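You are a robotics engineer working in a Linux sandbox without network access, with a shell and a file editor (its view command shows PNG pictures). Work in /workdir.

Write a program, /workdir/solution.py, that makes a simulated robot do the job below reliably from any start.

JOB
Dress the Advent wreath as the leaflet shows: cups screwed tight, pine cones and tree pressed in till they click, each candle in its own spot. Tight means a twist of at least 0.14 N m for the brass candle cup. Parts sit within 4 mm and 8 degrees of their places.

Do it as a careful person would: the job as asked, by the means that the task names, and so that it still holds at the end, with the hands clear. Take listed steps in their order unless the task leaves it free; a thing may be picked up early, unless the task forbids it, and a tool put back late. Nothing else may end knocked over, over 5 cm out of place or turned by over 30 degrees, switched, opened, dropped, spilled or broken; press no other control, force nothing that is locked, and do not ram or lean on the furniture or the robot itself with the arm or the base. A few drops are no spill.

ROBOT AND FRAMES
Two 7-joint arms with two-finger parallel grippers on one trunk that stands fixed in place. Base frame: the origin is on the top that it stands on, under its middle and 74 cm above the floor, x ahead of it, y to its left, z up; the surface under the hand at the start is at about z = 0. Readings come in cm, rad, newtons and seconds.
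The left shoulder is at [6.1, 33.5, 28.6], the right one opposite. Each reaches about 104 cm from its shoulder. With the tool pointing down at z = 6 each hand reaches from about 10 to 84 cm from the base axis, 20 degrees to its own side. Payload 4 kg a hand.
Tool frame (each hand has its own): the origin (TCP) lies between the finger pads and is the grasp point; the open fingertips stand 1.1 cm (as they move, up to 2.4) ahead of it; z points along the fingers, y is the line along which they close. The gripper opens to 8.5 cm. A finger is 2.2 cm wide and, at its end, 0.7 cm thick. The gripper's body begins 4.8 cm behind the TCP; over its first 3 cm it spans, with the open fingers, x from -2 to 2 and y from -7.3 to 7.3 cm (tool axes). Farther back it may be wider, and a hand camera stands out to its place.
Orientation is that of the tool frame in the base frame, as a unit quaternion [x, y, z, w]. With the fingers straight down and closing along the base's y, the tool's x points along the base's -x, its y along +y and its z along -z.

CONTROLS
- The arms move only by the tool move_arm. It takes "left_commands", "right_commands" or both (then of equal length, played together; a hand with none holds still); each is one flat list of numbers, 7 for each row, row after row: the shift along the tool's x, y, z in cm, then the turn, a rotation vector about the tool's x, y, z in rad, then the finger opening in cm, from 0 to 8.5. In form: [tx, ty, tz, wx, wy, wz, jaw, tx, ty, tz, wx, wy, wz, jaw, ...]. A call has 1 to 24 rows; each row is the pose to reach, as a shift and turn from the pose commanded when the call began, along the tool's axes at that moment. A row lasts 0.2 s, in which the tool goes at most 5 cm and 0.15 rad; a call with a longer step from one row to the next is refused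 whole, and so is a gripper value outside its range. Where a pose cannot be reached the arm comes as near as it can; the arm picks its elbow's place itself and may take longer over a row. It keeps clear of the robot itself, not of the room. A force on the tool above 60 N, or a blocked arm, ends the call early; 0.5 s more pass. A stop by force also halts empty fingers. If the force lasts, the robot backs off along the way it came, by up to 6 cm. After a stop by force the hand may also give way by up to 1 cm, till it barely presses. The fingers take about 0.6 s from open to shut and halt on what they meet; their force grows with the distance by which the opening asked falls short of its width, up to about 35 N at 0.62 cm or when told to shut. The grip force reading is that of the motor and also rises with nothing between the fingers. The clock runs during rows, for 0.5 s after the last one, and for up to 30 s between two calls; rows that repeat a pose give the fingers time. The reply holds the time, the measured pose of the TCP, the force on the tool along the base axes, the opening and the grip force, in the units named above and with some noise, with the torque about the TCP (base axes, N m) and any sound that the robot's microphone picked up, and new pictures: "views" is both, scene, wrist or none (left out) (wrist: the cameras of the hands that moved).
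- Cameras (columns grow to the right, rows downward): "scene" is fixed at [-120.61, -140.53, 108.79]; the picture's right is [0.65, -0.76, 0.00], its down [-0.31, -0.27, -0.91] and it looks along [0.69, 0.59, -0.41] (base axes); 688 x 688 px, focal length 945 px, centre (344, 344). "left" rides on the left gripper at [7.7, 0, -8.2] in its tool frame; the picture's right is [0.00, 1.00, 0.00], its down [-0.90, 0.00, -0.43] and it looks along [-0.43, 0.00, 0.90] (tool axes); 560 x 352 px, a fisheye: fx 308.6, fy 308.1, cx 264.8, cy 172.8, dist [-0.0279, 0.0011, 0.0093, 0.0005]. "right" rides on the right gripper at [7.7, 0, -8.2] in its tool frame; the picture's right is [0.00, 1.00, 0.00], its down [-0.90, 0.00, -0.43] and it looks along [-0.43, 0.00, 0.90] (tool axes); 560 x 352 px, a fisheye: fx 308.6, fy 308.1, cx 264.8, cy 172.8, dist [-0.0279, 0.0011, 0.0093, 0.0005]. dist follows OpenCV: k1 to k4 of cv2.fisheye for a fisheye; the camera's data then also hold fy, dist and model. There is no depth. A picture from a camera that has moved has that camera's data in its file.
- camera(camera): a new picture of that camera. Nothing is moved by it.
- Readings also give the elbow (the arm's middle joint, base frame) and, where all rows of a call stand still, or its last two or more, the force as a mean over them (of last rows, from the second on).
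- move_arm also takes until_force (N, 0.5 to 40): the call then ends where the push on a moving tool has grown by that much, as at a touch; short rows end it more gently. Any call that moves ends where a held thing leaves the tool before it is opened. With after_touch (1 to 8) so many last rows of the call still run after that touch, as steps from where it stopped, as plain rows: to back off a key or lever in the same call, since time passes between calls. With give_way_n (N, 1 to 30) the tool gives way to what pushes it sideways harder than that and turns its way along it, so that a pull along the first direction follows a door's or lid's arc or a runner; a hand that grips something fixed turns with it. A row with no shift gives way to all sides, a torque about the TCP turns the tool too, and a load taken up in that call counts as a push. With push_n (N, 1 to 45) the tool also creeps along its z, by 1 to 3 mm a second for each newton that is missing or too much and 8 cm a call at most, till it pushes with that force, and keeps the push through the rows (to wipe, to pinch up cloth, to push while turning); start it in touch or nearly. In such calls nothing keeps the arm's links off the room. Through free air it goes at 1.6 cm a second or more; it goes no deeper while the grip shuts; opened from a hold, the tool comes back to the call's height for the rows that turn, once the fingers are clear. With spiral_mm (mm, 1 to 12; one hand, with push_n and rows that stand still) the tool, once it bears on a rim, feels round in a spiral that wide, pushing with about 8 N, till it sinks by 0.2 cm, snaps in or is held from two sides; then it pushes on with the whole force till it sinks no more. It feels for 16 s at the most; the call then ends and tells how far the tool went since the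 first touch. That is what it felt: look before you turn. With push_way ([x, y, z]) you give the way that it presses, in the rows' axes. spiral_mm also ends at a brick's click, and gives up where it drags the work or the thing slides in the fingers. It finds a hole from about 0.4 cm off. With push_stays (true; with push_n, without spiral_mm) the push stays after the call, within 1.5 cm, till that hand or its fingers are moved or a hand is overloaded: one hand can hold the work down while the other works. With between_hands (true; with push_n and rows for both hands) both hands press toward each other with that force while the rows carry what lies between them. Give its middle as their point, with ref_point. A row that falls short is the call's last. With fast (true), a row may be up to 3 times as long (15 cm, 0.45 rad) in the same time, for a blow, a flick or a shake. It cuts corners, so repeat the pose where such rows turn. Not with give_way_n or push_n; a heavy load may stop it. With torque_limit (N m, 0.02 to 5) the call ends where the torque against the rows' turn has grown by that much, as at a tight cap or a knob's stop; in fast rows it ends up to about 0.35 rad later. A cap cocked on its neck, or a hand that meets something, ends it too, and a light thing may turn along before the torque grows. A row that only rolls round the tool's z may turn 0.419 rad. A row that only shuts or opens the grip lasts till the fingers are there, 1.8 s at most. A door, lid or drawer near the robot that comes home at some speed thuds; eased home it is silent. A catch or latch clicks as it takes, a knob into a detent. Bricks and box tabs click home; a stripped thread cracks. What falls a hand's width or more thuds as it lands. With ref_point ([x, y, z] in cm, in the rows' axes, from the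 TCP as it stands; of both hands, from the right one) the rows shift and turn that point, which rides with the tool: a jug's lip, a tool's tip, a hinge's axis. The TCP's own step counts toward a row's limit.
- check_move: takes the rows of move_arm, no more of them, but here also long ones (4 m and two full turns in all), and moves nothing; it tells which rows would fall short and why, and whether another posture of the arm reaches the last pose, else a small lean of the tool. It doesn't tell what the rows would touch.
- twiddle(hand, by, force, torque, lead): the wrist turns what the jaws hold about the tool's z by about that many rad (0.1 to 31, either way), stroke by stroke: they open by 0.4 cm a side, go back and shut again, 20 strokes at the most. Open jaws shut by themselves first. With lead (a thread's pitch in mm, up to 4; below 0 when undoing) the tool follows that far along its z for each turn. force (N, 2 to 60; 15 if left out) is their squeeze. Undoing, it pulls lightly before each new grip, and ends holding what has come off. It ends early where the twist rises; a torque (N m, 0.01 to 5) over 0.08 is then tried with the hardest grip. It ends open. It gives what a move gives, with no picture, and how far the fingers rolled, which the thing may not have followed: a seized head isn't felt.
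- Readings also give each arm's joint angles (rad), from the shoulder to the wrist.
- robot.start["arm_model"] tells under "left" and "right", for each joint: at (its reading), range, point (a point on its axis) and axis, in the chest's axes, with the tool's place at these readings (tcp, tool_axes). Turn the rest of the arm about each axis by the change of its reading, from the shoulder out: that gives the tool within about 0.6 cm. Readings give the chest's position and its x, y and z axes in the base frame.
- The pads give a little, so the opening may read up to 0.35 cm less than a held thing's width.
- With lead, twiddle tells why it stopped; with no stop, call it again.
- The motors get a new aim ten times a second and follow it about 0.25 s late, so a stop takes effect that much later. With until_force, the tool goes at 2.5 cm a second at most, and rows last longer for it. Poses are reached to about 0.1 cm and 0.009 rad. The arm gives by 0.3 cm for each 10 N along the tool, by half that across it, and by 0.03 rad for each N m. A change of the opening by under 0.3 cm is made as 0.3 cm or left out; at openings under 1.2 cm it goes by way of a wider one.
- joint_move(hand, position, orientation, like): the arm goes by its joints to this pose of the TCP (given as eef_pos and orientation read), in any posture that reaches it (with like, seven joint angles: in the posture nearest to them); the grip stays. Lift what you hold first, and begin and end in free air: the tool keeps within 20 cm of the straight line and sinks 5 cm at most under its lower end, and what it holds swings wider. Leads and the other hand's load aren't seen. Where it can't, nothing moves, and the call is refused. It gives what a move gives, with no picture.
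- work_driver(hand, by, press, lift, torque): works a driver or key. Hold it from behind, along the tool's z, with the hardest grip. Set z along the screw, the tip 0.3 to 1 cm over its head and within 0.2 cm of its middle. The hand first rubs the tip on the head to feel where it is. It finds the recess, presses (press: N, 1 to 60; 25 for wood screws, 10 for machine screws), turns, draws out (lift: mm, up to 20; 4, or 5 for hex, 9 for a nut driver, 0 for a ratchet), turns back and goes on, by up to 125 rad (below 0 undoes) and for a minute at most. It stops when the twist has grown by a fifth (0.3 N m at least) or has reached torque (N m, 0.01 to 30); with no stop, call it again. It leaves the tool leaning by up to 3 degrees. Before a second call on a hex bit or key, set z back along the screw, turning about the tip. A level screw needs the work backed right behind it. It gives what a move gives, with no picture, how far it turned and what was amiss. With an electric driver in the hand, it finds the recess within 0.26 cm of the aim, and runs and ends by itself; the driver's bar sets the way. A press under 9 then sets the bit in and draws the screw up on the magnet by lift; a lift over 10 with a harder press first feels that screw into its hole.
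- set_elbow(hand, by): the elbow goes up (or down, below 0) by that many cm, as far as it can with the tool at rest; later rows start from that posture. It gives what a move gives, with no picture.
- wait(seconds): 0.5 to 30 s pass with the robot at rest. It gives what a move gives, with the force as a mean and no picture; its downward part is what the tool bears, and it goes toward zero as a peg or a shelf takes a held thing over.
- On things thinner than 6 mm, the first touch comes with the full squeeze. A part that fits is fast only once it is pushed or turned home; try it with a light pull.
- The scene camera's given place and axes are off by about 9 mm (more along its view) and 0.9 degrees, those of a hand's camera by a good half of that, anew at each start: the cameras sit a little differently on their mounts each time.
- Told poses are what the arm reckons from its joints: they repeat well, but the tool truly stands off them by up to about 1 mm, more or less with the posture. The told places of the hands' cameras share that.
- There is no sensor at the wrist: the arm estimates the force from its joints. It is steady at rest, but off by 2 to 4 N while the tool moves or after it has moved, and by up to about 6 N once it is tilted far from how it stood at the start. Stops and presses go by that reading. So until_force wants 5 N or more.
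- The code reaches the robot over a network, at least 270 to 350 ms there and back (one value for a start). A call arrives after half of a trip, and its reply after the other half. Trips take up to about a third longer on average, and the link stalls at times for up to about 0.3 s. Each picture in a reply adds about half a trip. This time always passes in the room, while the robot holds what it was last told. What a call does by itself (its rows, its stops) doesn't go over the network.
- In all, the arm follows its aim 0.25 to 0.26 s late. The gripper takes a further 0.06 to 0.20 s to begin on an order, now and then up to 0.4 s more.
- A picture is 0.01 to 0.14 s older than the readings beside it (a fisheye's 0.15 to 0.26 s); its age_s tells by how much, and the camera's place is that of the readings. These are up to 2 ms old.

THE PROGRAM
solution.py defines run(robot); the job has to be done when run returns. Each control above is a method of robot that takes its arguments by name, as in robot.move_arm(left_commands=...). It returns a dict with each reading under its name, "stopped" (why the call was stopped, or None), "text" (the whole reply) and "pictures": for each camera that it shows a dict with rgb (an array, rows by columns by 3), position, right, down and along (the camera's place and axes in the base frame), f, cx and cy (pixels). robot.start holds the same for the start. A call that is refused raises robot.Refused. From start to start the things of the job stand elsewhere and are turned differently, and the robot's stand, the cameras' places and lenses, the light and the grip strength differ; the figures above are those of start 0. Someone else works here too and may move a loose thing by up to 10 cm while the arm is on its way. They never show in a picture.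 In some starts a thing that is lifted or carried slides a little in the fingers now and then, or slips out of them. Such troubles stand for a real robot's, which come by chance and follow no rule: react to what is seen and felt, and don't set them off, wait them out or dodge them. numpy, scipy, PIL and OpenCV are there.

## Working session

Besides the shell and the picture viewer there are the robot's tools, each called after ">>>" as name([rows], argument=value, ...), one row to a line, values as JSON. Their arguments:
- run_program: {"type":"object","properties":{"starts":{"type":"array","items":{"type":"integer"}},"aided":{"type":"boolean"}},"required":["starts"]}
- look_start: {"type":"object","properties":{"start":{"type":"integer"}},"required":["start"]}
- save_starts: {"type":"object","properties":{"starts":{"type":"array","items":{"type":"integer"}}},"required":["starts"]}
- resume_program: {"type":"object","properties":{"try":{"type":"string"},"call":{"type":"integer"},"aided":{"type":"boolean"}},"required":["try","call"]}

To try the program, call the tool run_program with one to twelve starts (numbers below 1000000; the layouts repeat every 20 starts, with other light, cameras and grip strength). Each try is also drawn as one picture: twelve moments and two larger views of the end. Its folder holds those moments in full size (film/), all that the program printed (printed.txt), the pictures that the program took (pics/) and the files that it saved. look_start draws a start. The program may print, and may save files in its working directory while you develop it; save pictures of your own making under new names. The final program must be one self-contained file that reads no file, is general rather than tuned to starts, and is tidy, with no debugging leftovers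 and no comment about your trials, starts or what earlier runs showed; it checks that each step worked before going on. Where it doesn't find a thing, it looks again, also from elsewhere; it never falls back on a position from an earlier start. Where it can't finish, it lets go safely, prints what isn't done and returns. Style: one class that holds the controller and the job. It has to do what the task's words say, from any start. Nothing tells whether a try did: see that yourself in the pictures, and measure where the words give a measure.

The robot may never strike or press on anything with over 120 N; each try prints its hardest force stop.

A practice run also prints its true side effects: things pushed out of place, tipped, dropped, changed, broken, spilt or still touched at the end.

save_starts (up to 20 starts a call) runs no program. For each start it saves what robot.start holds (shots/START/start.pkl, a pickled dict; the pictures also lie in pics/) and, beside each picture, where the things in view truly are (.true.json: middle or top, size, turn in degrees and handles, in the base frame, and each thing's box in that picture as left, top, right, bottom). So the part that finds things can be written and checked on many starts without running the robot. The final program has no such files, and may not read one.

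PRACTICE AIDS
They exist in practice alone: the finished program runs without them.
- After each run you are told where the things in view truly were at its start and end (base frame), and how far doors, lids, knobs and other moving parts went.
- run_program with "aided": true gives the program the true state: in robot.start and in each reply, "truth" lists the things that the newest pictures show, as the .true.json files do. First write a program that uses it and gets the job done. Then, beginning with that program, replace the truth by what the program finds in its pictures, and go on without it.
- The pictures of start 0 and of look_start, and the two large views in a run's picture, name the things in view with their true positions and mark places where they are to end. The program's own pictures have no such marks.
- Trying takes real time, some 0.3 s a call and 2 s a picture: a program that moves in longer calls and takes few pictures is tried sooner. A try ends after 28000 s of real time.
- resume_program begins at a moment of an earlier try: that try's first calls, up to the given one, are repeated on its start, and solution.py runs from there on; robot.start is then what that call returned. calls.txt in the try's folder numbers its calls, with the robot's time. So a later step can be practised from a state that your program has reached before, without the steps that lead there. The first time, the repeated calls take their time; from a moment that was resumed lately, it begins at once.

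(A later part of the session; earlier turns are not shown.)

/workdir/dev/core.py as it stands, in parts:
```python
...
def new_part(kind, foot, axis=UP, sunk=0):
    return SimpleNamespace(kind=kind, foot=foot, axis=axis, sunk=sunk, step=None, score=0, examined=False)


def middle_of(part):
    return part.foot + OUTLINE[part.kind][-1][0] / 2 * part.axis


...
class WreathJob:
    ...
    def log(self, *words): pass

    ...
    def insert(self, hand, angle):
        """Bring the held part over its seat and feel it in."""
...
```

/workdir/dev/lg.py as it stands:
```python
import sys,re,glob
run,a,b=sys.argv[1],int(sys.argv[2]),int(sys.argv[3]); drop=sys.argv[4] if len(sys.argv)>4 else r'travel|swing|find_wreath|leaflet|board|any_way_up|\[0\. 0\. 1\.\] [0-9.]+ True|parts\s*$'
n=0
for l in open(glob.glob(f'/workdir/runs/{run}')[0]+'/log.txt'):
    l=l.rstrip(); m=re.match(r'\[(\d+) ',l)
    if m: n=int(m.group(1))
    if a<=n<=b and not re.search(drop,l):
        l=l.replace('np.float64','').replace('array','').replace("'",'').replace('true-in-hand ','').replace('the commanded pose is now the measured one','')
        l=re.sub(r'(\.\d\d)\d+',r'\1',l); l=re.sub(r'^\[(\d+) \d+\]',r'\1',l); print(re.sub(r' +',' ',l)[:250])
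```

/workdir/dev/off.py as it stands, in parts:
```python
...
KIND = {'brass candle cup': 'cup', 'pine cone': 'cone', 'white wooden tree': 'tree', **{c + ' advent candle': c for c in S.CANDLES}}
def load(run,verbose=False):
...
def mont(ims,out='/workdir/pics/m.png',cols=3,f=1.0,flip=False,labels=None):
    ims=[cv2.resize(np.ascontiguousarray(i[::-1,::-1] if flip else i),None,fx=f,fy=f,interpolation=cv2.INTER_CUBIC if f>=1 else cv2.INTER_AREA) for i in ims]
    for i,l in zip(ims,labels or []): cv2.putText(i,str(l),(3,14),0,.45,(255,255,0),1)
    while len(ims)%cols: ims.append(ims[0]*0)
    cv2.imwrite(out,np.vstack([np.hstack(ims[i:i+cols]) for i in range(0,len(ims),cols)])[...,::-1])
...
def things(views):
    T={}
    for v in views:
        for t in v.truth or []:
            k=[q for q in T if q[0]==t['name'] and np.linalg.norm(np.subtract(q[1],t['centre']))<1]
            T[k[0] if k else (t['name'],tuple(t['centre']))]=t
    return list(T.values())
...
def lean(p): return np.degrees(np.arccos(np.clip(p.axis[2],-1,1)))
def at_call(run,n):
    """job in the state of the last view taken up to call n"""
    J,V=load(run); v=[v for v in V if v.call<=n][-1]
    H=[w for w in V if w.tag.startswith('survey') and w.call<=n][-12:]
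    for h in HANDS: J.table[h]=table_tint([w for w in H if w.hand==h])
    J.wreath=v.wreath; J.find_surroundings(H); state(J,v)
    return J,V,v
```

```bash
cd /workdir && python3 dev/lg.py 014_start48 505 520 'travel|swing|find_wreath|leaflet|board|\[0\. 0\. 1\.\] [0-9.]+ True|parts\s*$'; echo ====; grep -E "TROUBLE|DROP|LOST" runs/014_start45/log.txt runs/014_start49/log.txt runs/014_start43/log.txt runs/014_start41/log.txt runs/014_start47/log.txt| cut -c6-120 | sed -e 's/log.txt//' | grep -v "on purpose"
cat > /tmp/v1.py <<'E'
import sys; sys.path.insert(0,'/workdir/dev')
from off import *
J,V,v=at_call('014_start48',517)
W=[w for w in V if w.tag.startswith('examine') and 505<w.call<=517]
print([(t['name'],t['centre'],t['tilt'],t['yaw']) for t in things(W) if 'cone' in t['name']])
mont([w.rgb for w in W],cols=2,f=1.2)
E
python3 /tmp/v1.py
```

```text
509 wreath 6 score 0.54 twist [-0.6 -0. -0. ] holes [-0.01 -0.02 0. ] [32.22 6.87 3.19]
509 any_way_up cone [35.26 -0.18 5.14] [-0.47 0.88 -0.08] 0.34 upright 0.17
509 any_way_up cone [24.92 6.58 1.07] [ 0.03 -0.02 1. ] 0.54 upright 0.55
 cone [35.26 -0.18 5.14] [-0.47 0.88 -0.08] 0.34 False
509 STEP (cone, 270)
517 any_way_up cone [35.31 -0.23 5.08] [-0.48 0.88 -0.05] 0.28 upright 0.17
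517 examined cone [35.31 -0.23 5.08] [-0.48 0.88 -0.05] 0.28
517 TROUBLE the cone is not where it seemed to be
====
014_start45/:[72 147] DROP ('cup', 45) 0.8 [30.8   2.47 10.4 ]
014_start45/:[147 339] LOST cup
014_start45/:[147 339] TROUBLE a part slipped out of the right hand
014_start45/:[251 601] TROUBLE the wreath is no longer in its place
014_start45/:[309 727] TROUBLE the wreath is no longer in its place
014_start45/:[451 1260] DROP ('tree', None) 0.19 [40.79 33.71  8.43]
014_start45/:[528 1427] DROP ('cone', 90) 1.0 [35.2   3.94  8.54]
014_start45/:[589 1561] TROUBLE the cone is not where it seemed to be
014_start45/:[780 1931] DROP ('green', 225) 0.66 [35.57 24.93 12.97]
014_start49/:[96 282] DROP ('cup', 135) 0.81 [36.95 -2.24 10.61]
014_start49/:[148 407] LOST cup
014_start49/:[148 407] TROUBLE a part slipped out of the left hand
014_start49/:[192 543] TROUBLE the left hand did not get to its place
014_start49/:[230 670] TROUBLE the left hand did not get to its place
014_start49/:[269 796] TROUBLE the left hand did not get to its place
014_start49/:[309 920] TROUBLE the left hand did not get to its place
014_start49/:[347 1044] TROUBLE the left hand did not get to its place
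014_start49/:[385 1170] TROUBLE the left hand did not get to its place
014_start49/:[425 1295] TROUBLE the left hand did not get to its place
014_start49/:[464 1425] TROUBLE the left hand did not get to its place
014_start49/:[532 1634] TROUBLE the left hand did not get to its place
014_start49/:[571 1742] TROUBLE the left hand did not get to its place
014_start49/:[612 1837] DROP ('tree', None) 0.96 [35.    7.52  8.37]
014_start49/:[769 2141] DROP ('cone', 270) 0.37 [ 33.26 -16.     8.49]
014_start49/:[815 2263] TROUBLE the cone is no longer in its place
014_start49/:[857 2375] TROUBLE the cone is no longer in its place
014_start43/:[94 284] DROP ('cup', 135) 0.41 [28.28 -8.66 10.64]
014_start43/:[236 819] DROP ('tree', None) 0.48 [36.9  20.93  8.37]
014_start43/:[327 1022] DROP ('cone', 90) 0.45 [35.87 -9.3   8.62]
014_start43/:[375 1132] LOST cone
014_start43/:[375 1132] TROUBLE a part slipped out of the right hand
014_start43/:[416 1232] TROUBLE the cone is no longer in its place
014_start43/:[552 1537] TROUBLE the cone could not be brought into a pose to work from
014_start43/:[694 1850] TROUBLE the cone could not be brought into a pose to work from
014_start43/:[840 2188] TROUBLE the cone could not be brought into a pose to work from
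014_start43/:[985 2506] TROUBLE the cone could not be brought into a pose to work from
014_start43/:[1128 2818] TROUBLE the cone could not be brought into a pose to work from
014_start43/:[1269 3137] TROUBLE the cone could not be brought into a pose to work from
014_start43/:[1416 3458] TROUBLE the cone could not be brought into a pose to work from
014_start43/:[1561 3776] TROUBLE the cone could not be brought into a pose to work from
014_start43/:[1705 4108] TROUBLE the cone could not be brought into a pose to work from
014_start43/:[1847 4422] TROUBLE the cone could not be brought into a pose to work from
014_start43/:[1989 4743] TROUBLE the cone could not be brought into a pose to work from
014_start41/:[72 150] DROP ('cup', 45) 0.19 [ 30.14 -14.45  10.39]
014_start41/:[223 769] DROP ('tree', None) 0.92 [35.14  8.27  8.38]
014_start41/:[269 881] TROUBLE the tree is no longer in its place
014_start41/:[320 1003] TROUBLE the wreath is no longer in its place
014_start41/:[379 1142] TROUBLE the wreath is no longer in its place
014_start41/:[426 1250] DROP ('cone', 90) 0.55 [36.46 -8.36  8.41]
014_start41/:[573 1589] TROUBLE the cone could not be brought into a pose to work from
014_start41/:[718 1931] TROUBLE the cone could not be brought into a pose to work from
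014_start41/:[860 2260] TROUBLE the cone could not be brought into a pose to work from
014_start41/:[1005 2599] TROUBLE the cone could not be brought into a pose to work from
014_start41/:[1152 2940] TROUBLE the cone could not be brought into a pose to work from
014_start41/:[1298 3278] TROUBLE the cone could not be brought into a pose to work from
014_start41/:[1442 3600] TROUBLE the cone could not be brought into a pose to work from
014_start41/:[1584 3924] TROUBLE the cone could not be brought into a pose to work from
014_start41/:[1727 4254] TROUBLE the cone could not be brought into a pose to work from
014_start41/:[1875 4585] TROUBLE the cone could not be brought into a pose to work from
014_start47/:[69 147] DROP ('cup', 45) 0.93 [29.34 -0.49 10.53]
014_start47/:[147 395] TROUBLE the left hand did not get to its place
014_start47/:[182 466] TROUBLE the left hand did not get to its place
014_start47/:[218 537] TROUBLE the left hand did not get to its place
014_start47/:[255 610] TROUBLE the left hand did not get to its place
014_start47/:[291 678] TROUBLE the left hand did not get to its place
014_start47/:[327 749] TROUBLE the left hand did not get to its place
014_start47/:[364 824] TROUBLE the left hand did not get to its place
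014_start47/:[400 895] TROUBLE the left hand did not get to its place
014_start47/:[436 965] TROUBLE the left hand did not get to its place
014_start47/:[473 1040] TROUBLE the left hand did not get to its place
014_start47/:[509 1110] TROUBLE the left hand did not get to its place
014_start47/:[545 1180] TROUBLE the left hand did not get to its place
014_start47/:[592 1260] DROP ('tree', None) 0.2 [39.36 33.02  8.33]
014_start47/:[725 1594] DROP ('cone', 90) 0.93 [34.52 -2.05  8.48]
014_start47/:[878 1933] TROUBLE the cone could not be brought into a pose to work from
[('pine cone', [32.6, -0.3, 3.8], 0, -133.0), ('pine cone', [39.4, 7.3, 3.8], 0, -118.0), ('pine cone', [34.0, 2.2, 4.9], 88, -149.0), ('pine cone', [25.0, 6.5, 3.8], 0, -54.0)]
```

View /workdir/pics/m.png

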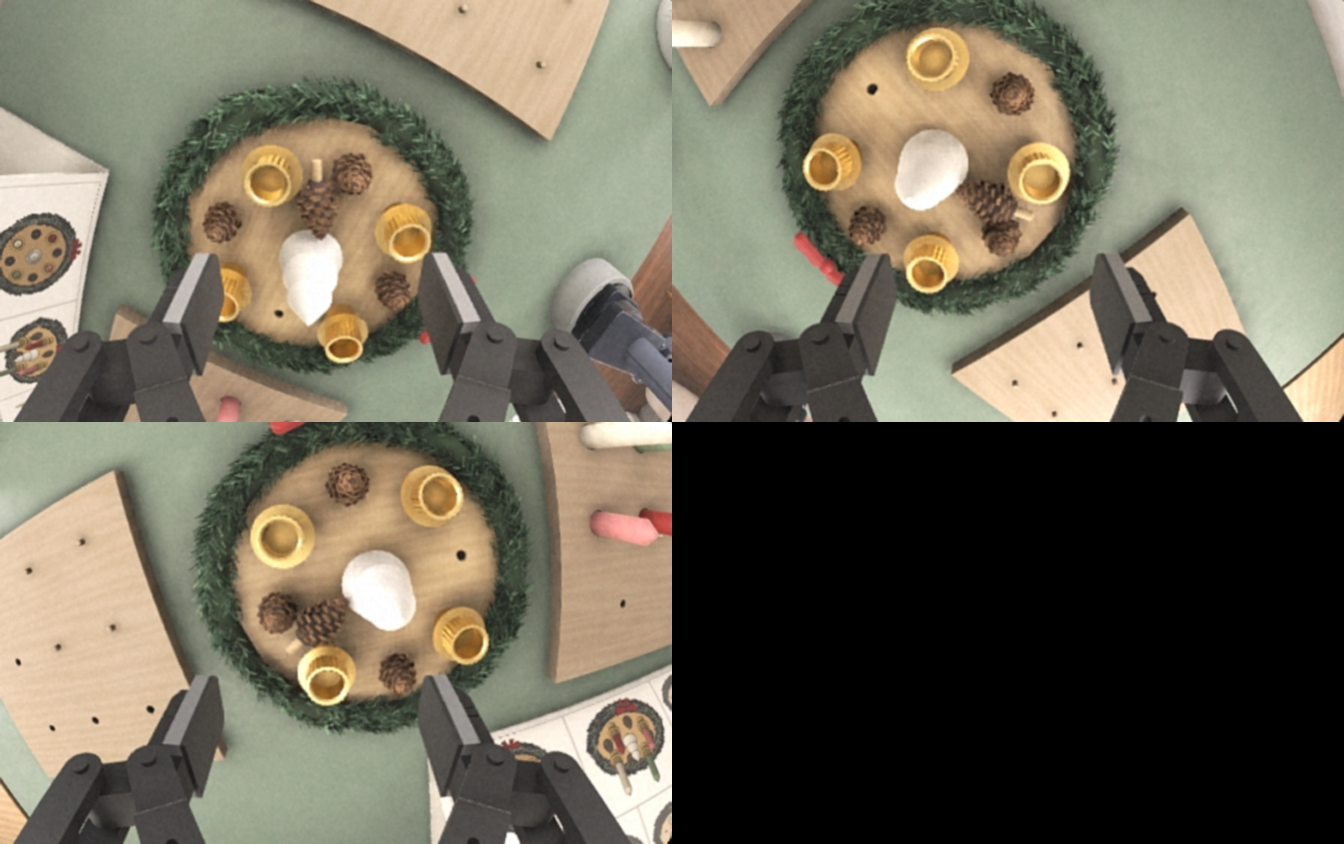

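```bash
cd /workdir && cat > /tmp/v2.py <<'E'
import sys,re; sys.path.insert(0,'/workdir/dev')
from off import *
for run in sorted(glob.glob('/workdir/runs/014_*')+glob.glob('/workdir/runs/013_*')+glob.glob('/workdir/runs/012_*')):
    L=pickle.load(open(run+'/log.pkl','rb'))['views']; byc={d['call']:d for d in L}
    out=[];loc=[]
    for l in open(run+'/log.txt'):
        m=re.match(r'\[(\d+) \d+\] examined (\w+) \[(.*?)\] \[(.*?)\] (\S+)',l)
        if m:
            n=int(m[1]); p=new_part(m[2],np.array(m[3].split(),float),np.array(m[4].split(),float)); sc=float(m[5])
            T=[t for d in L if n-9<=d['call']<=n for t in d['truth'] or [] if KIND.get(t['name'])==p.kind]
            t=min(T,key=lambda t:np.linalg.norm(t['centre']-middle_of(p))); e=np.linalg.norm(t['centre']-middle_of(p)); de=t['tilt']-lean(p)
            if sc<.36 or e>.35 or abs(de)>7: out.append(f"   ex {n} {p.kind} sc {sc} err {e:.2f} lean {lean(p):.0f} true {t['tilt']}")
        m=re.match(r'\[(\d+) \d+\] locate (\w+) (\S+) \[(.*?)\]',l)
        if m and float(m[3])<.3: loc.append(f"{m[1]}:{m[2]}:{m[3]}:{np.linalg.norm(np.array(m[4].split(),float)):.2f}")
    print(run[-11:],' '.join(loc)); print('\n'.join(out))
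E
python3 /tmp/v2.py
```

```text
012_start20 

012_start31 

012_start32 71:cup:0.18:1.65
   ex 66 cup sc 0.47 err 0.78 lean 180 true 0
012_start35 

013_start24 

013_start34 

013_start37 

014_start41 269:tree:0.14:0.23

014_start42 

014_start43 416:cone:0.22:0.11

014_start45 191:cup:0.25:0.09 193:cup:0.26:0.06 572:cone:0.29:0.03 634:cone:0.28:0.08 653:cone:0.28:0.01
   ex 565 cone sc 0.35 err 0.04 lean 58 true 57
   ex 589 cone sc 0.0 err 7.81 lean 97 true 100
   ex 627 cone sc 0.35 err 0.08 lean 102 true 100
014_start46 131:cup:0.23:0.25 458:tree:0.15:0.09 503:tree:0.14:0.09

014_start47 769:cone:0.28:0.07
   ex 762 cone sc 0.32 err 0.19 lean 92 true 92
014_start48 
   ex 517 cone sc 0.28 err 0.06 lean 93 true 88
   ex 554 cone sc 0.25 err 0.02 lean 93 true 88
   ex 592 cone sc 0.28 err 0.02 lean 93 true 88
014_start49 815:cone:0.2:0.04 857:cone:0.21:0.06
   ex 809 cone sc 0.32 err 0.06 lean 103 true 100
   ex 851 cone sc 0.32 err 0.04 lean 103 true 100
```

```bash
cd /workdir && python3 dev/lg.py 014_start45 560 592 | cut -c1-230; cat > /tmp/v3.py <<'E'
import sys; sys.path.insert(0,'/workdir/dev')
from off import *
ims=[];lab=[]
for run,n in (('014_start41',269),('014_start43',416),('014_start46',131),('014_start46',458),('014_start49',815),('014_start45',191)):
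    J,V=load(run); v=[w for w in V if w.call==n][0]; ims.append(v.rgb); lab.append(f'{run} {n} {v.tag}')
mont(ims,cols=2,f=1.1,labels=lab)
E
python3 /tmp/v3.py
```

```text
565 examined cone [34.82 4.13 2.45] [ 0.71 -0.47 0.53] 0.35
565 plan cone [34.82 4.13 2.45] [ 0.71 -0.47 0.53] None
565 plan cone [34.82 4.13 2.45] [ 0.71 -0.47 0.53] None
565 plan cone [34.82 4.13 2.45] [ 0.71 -0.47 0.53] None
565 plan cone [34.82 4.13 2.45] [ 0.71 -0.47 0.53] {cost: 0.6, hand: right, height: 3.1, width: 3.61, risk: 3.52, offset: [2.37, -1.47, 3.61, 1.51, 0.0], spare: 1.8, merit: -2.46, goal: None}
570 locate cone 0.33 [ 0.04 -0.05]
572 locate cone 0.29 [-0.02 0.02]
577 gripped 3.21 at [37.22 2.63 6.06 1.51 0. ]
589 examined cone [ 51.89 -39.92 2.1 ] [ 0.71 0.69 -0.13] 0.0
589 TROUBLE the cone is not where it seemed to be
```

View /workdir/pics/m.png

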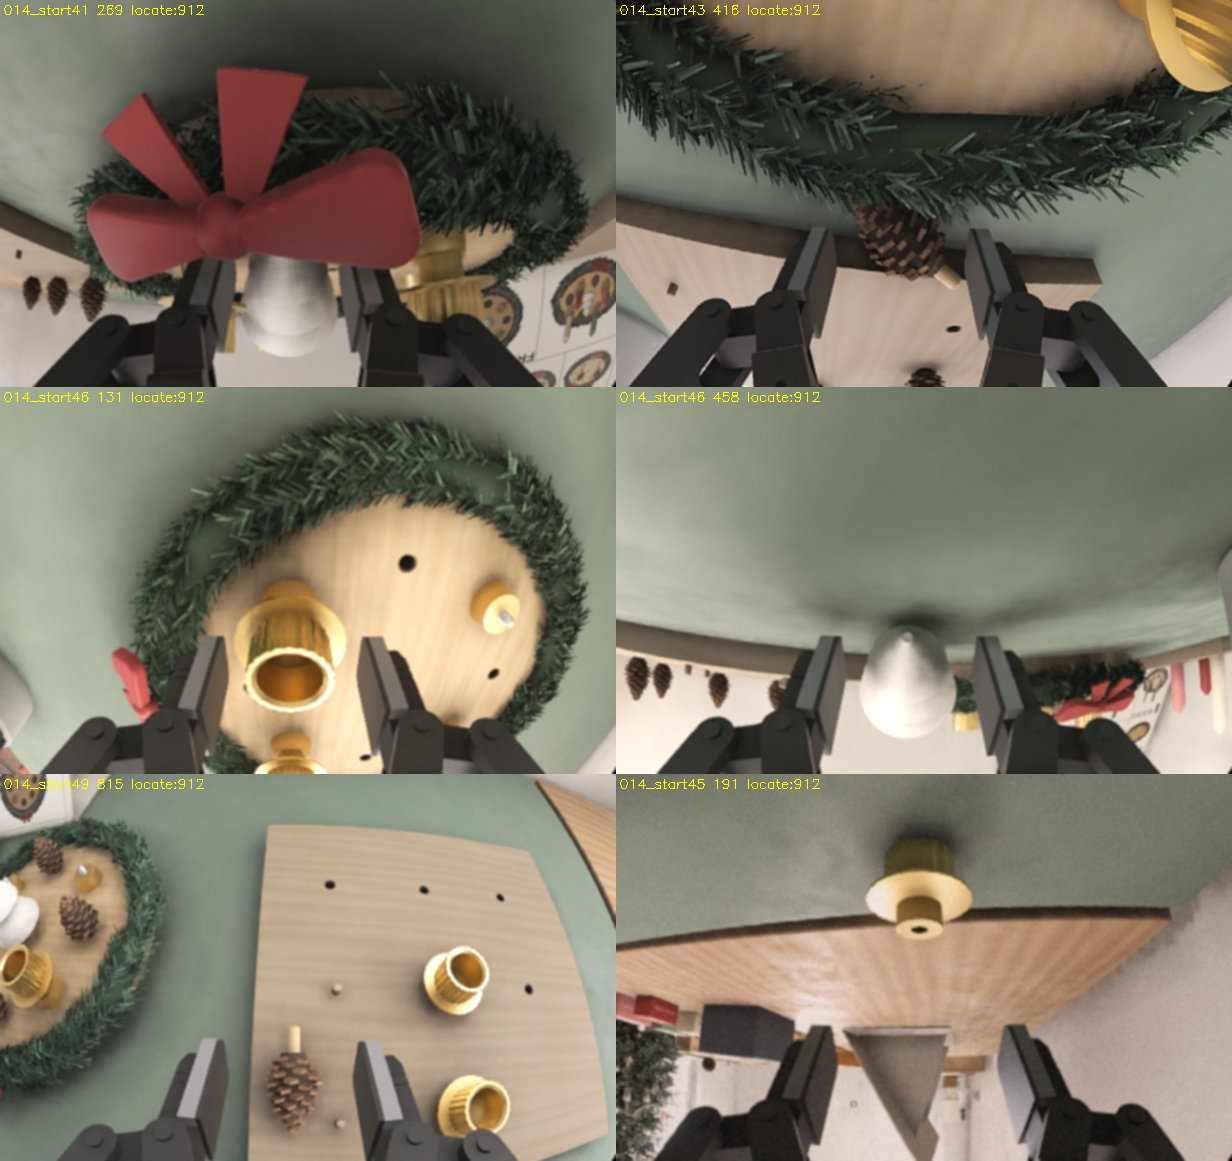

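```bash
cd /workdir && for a in "45 147" "49 148" "46 252" "43 375" "46 1368" "46 1439" "46 388"; do set -- $a; echo "== $a"; python3 dev/lg.py 014_start$1 $(($2-22)) $2 'swing|find_wreath|leaflet|board|any_way_up|True|parts|locate|None$|wreath|STEP|False|examined|TROUBLE' | cut -c1-220 | tail -6; done; grep -h "goal': None" runs/014_*/log.txt | wc -l
```

```text
== 45 147
134 plan cup [ 54.21 -36.53 2.32] [-0.14 -0.96 -0.25] {cost: 1.24, hand: right, height: 1.35, width: 4.2, risk: 0.74, offset: [-0.24, -1.65, 1.0, 1.43, -0.26], spare: 1.8, merit: -0.6, goal: (([ 54.16, -36.83, 0.61]), (1
136 travel right [ 53.97 -38.18 9.32 1.43 -0.26] height 25.96 score 1.8
145 gripped 4.16 at [ 54.01 -38.22 3.32 1.43 -0.26]
146 travel right [ 54.16 -36.79 6.53 1.44 0.79] height 6.53 score 1.8
 STOP 147 move_arm stopped in row 10 (right hand): the held thing left the tool; 
147 LOST cup
== 49 148
135 travel right [ 29. -33. 30. 0. -0.35] height 30.0 score 1.8
136 travel left [37.08 1.39 11.5 5.99 0. ] height 30.0 score 1.8
146 gripped 4.0 at [37.14 1.35 5.5 5.99 0. ]
147 travel left [15.07 -9.72 7.08 -1.56 0. ] height 13.88 score 1.8
 STOP 148 move_arm stopped in row 4 (left hand): the held thing left the tool; 
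148 LOST cup
== 46 252
240 plan cup [35.39 -2.61 3.09] [-0.17 0.69 0.7 ] {cost: 0.0, hand: right, height: 2.6, width: 4.14, risk: 1.83, offset: [-0.15, 1.5, 3.23, 7.04, 0.0], spare: 1.8, merit: 0.3, goal: None}
242 travel right [35.25 -1.11 12.32 7.04 0. ] height 26.04 score 1.8
250 gripped 4.08 at [35.28 -1.1 6.32 7.04 0. ]
251 travel right [ 50.21 -41.75 7.84 0.4 0. ] height 12.86 score 1.8
 STOP 252 move_arm stopped in row 5 (right hand): the held thing left the tool; 
252 LOST cup
== 43 375
363 travel right [34.39 -8.41 16.3 2.67 -0.1 ] height 16.3 score 1.8
365 plan cone [38.19 -9.39 0.29] [-0.88 0.07 0.47] {cost: 0.9, hand: right, height: 3.1, width: 3.89, risk: 3.72, offset: [-3.06, 0.14, 3.69, 8.04, 0.0], spare: 1.8, merit: -1.74, goal: None}
367 travel right [35.13 -9.25 9.99 8.04 0. ] height 25.98 score 1.8
374 gripped 3.9 at [35.17 -9.34 3.99 8.04 0. ]
 STOP 375 move_arm stopped in row 3 (right hand): the held thing left the tool; 
375 LOST cone
== 46 1368
1355 travel left [59.32 6.69 16.15 1.52 -0.1 ] height 16.15 score 1.8
1357 plan cone [58.88 2.29 2.07] [ 0.04 0.98 -0.22] {cost: 1.65, hand: left, height: 3.1, width: 2.86, risk: 0.04, offset: [0.12, 3.02, 0.76, 4.67, 0.0], spare: 1.8, merit: 0.96, goal: (([58.8 , 1.23, 1.78]), (4.64), -1.
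1359 travel left [59. 5.31 8.83 4.67 0. ] height 25.95 score 1.8
1367 gripped 3.08 at [58.95 5.38 2.83 4.67 0. ]
 STOP 1368 move_arm stopped in row 3 (left hand): the held thing left the tool; 
1368 LOST cone
== 46 1439
1426 travel left [59.07 7.96 16.11 1.53 -0.1 ] height 16.11 score 1.8
1428 plan cone [59.34 3.64 1.97] [-0. 0.98 -0.21] {cost: 1.61, hand: left, height: 3.1, width: 2.86, risk: 0.05, offset: [-0.01, 3.03, 0.78, 4.72, 0.0], spare: 1.8, merit: 0.99, goal: (([58.88, 3.23, 1.78]), (4.67), -1.7
1430 travel left [59.33 6.67 8.75 4.72 0. ] height 25.96 score 1.8
1438 gripped 3.08 at [59.28 6.77 2.75 4.72 0. ]
 STOP 1439 move_arm stopped in row 3 (left hand): the held thing left the tool; 
1439 LOST cone
== 46 388
368 travel left [48.6 23.14 16.57 -2.19 -0.1 ] height 30.0 score 1.8
371 travel left [51.24 24.18 16.57 -0.19 -0.1 ] height 16.57 score 1.8
373 travel left [49.19 26.15 16.57 1.81 -0.1 ] height 16.57 score 1.8
375 plan tree [50.32 29.79 3.04] [-0.14 -0.97 -0.18] {cost: 2.06, hand: left, height: 8.5, width: 4.84, risk: 5.12, offset: [-2.52, -8.28, 0.32, 0.65, -0.52], spare: 1.8, merit: -5.81, goal: None}
377 travel left [47.8 21.52 9.36 0.65 -0.52] height 26.03 score 1.8
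387 gripped 0.0 at [47.77 21.54 3.36 0.65 -0.52]
10
```

```bash
cd /workdir && cat > /tmp/v3.py <<'E'
import sys; sys.path.insert(0,'/workdir/dev')
from off import *
ims=[];lab=[]
for run,n in (('014_start46',1355),('014_start46',1366),('014_start46',372),('014_start46',386),('014_start45',144),('014_start48',675)):
    J,V=load(run); v=[w for w in V if w.call<=n][-1]; ims.append(v.rgb); lab.append(f'{run} {v.call} {v.tag}')
mont(ims,cols=2,f=1.1,labels=lab)
E
python3 /tmp/v3.py; python3 dev/lg.py 014_start46 375 375;  python3 dev/lg.py 014_start48 675 675
```

```text
375 examined tree [50.32 29.79 3.04] [-0.14 -0.97 -0.18] 0.53
375 plan tree [50.32 29.79 3.04] [-0.14 -0.97 -0.18] None
375 plan tree [50.32 29.79 3.04] [-0.14 -0.97 -0.18] None
375 plan tree [50.32 29.79 3.04] [-0.14 -0.97 -0.18] None
375 plan tree [50.32 29.79 3.04] [-0.14 -0.97 -0.18] {cost: 2.06, hand: left, height: 8.5, width: 4.84, risk: 5.12, offset: [-2.52, -8.28, 0.32, 0.65, -0.52], spare: 1.8, merit: -5.81, goal: None}
675 examined red [27.09 9.13 3.53] [ 0.47 -0.88 0. ] 0.64
675 plan red [27.09 9.13 3.53] [ 0.47 -0.88 0. ] None
675 plan red [27.09 9.13 3.53] [ 0.47 -0.88 0. ] None
675 plan red [27.09 9.13 3.53] [ 0.47 -0.88 0. ] None
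675 plan red [27.09 9.13 3.53] [ 0.47 -0.88 0. ] None
675 plan red [27.09 9.13 3.53] [ 0.47 -0.88 0. ] None
675 plan red [27.09 9.13 3.53] [ 0.47 -0.88 0. ] None
675 TROUBLE the red cannot be grasped where it is
```

View /workdir/pics/m.png

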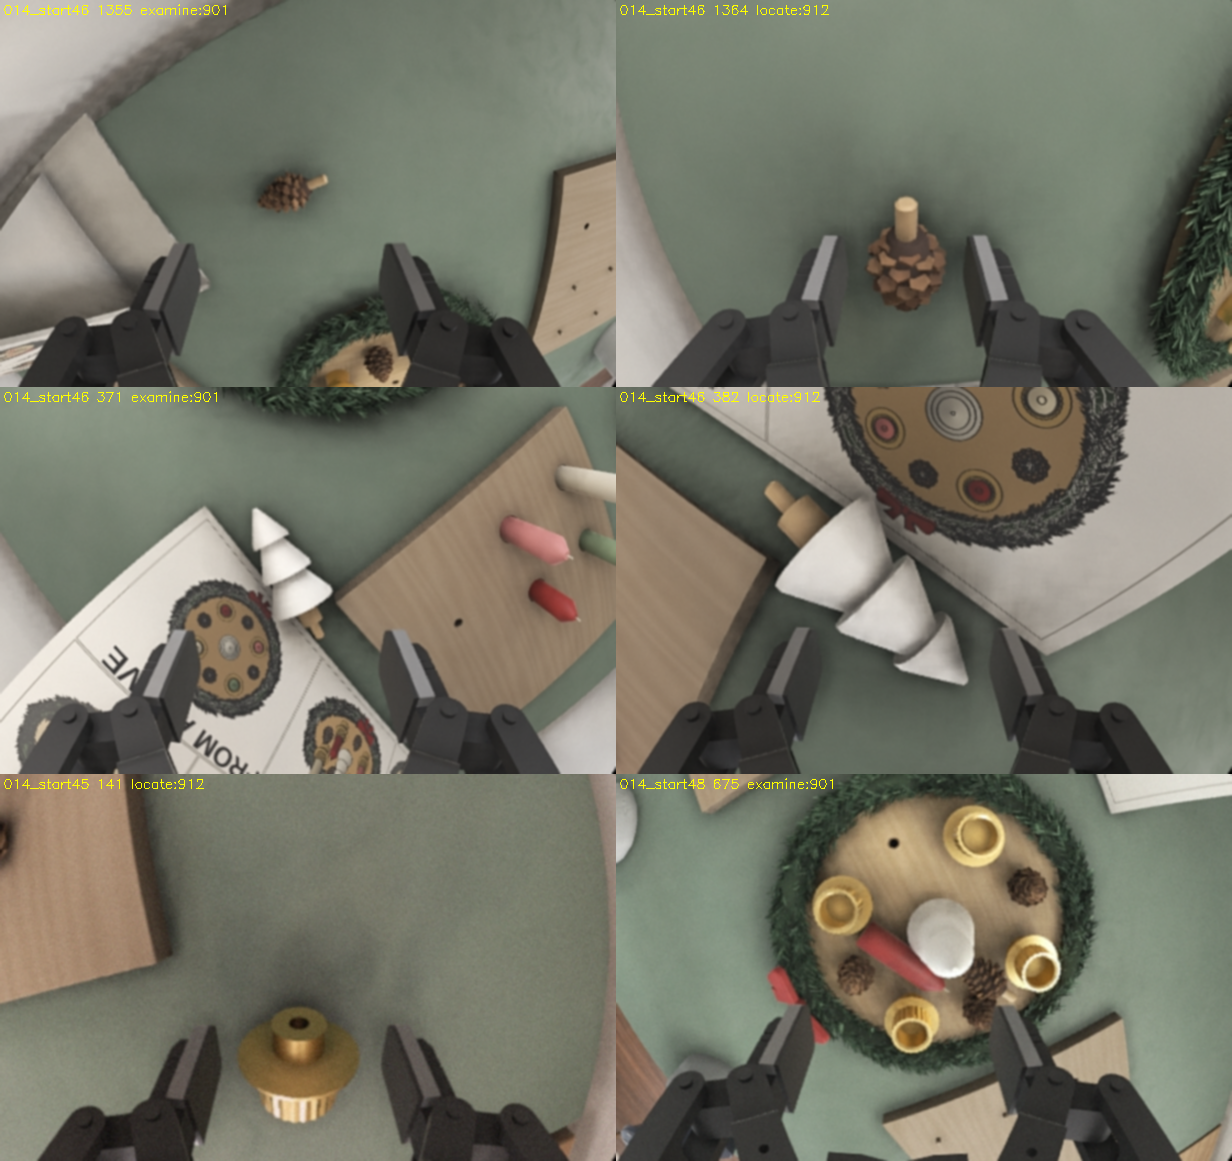

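```bash
cd /workdir && cat > /tmp/v4.py <<'E'
import re,glob,collections
T=collections.defaultdict(list)
for run in sorted(glob.glob('/workdir/runs/014_*')):
    plan=None;cur=None
    for l in open(run+'/log.txt'):
        m=re.search(r"plan (\w+) \[(.*?)\] \[(.*?)\] \{'cost': (\S+), .*'height': (\S+), 'width': (\S+), 'risk': (\S+), 'offset': \[(.*?)\].*'goal': (None)?",l)
        if m: plan=m
        g=re.search(r'gripped (\S+)',l)
        if g and plan:
            az=float(plan[3].split()[2]); k=plan[1] if plan[1] in('cup','cone','tree') else 'candle'
            if az>.99 and float(plan[7])<.5 and not plan[9]: cur=None; continue
            cur=[run[-2:]+':'+l.split()[0][1:],float(plan[7]),round(float(g[1])-float(plan[6]),2),'ok']
            T[(k,'any' if plan[9] else 'sq',plan[5] if k!='candle' else '',round(float(plan[6]),1) if not plan[9] else '')].append(cur)
        if cur and ('LOST' in l or 'did not close' in l): cur[3]='LOST'
        if 'STEP' in l or 'examined' in l: cur=None
for k,v in sorted(T.items(),key=str): print(k,len(v),'lost',sum(x[3]!='ok' for x in v), v if len(v)<9 else [x for x in v if x[3]!='ok'])
E
python3 /tmp/v4.py
```

```text
('candle', 'sq', '', 2.2) 1 lost 0 [['45:830', 0.15, 0.0, 'ok']]
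('cone', 'any', '3.1', '') 6 lost 1 [['43:374', 3.72, 0.01, 'LOST'], ['43:461', 3.42, -0.07, 'ok'], ['45:577', 3.52, -0.4, 'ok'], ['45:637', 2.3, 0.0, 'ok'], ['46:634', 0.11, 0.29, 'ok'], ['47:774', 3.49, 0.13, 'ok']]
('cone', 'sq', '3.1', 2.9) 136 lost 2 [['46:1367', 0.04, 0.22, 'LOST'], ['46:1438', 0.05, 0.22, 'LOST']]
('cup', 'any', '2.6', '') 2 lost 2 [['46:250', 1.83, -0.06, 'LOST'], ['49:146', 1.42, -0.04, 'LOST']]
('cup', 'sq', '1.35', 4.2) 5 lost 1 [['45:122', 0.77, -0.04, 'ok'], ['45:145', 0.74, -0.04, 'LOST'], ['45:198', 0.77, -0.08, 'ok'], ['45:226', 0.81, -0.04, 'ok'], ['49:508', 0.79, -0.04, 'ok']]
('cup', 'sq', '2.6', 3.0) 7 lost 0 [['43:142', 0.37, -0.02, 'ok'], ['45:246', 0.2, -0.03, 'ok'], ['45:303', 0.19, -0.03, 'ok'], ['45:362', 0.12, -0.03, 'ok'], ['46:297', 0.14, -0.08, 'ok'], ['47:117', 0.14, -0.02, 'ok'], ['48:170', 0.44, -0.08, 'ok']]
('tree', 'any', '8.5', '') 1 lost 1 [['46:387', 5.12, -4.84, 'LOST']]
('tree', 'sq', '3.1', 4.8) 2 lost 0 [['46:434', 1.19, -0.12, 'ok'], ['47:639', 1.17, -0.13, 'ok']]
('tree', 'sq', '5.8', 3.9) 1 lost 0 [['42:256', 0.64, -0.16, 'ok']]
('tree', 'sq', '8.5', 2.9) 10 lost 0 []
```

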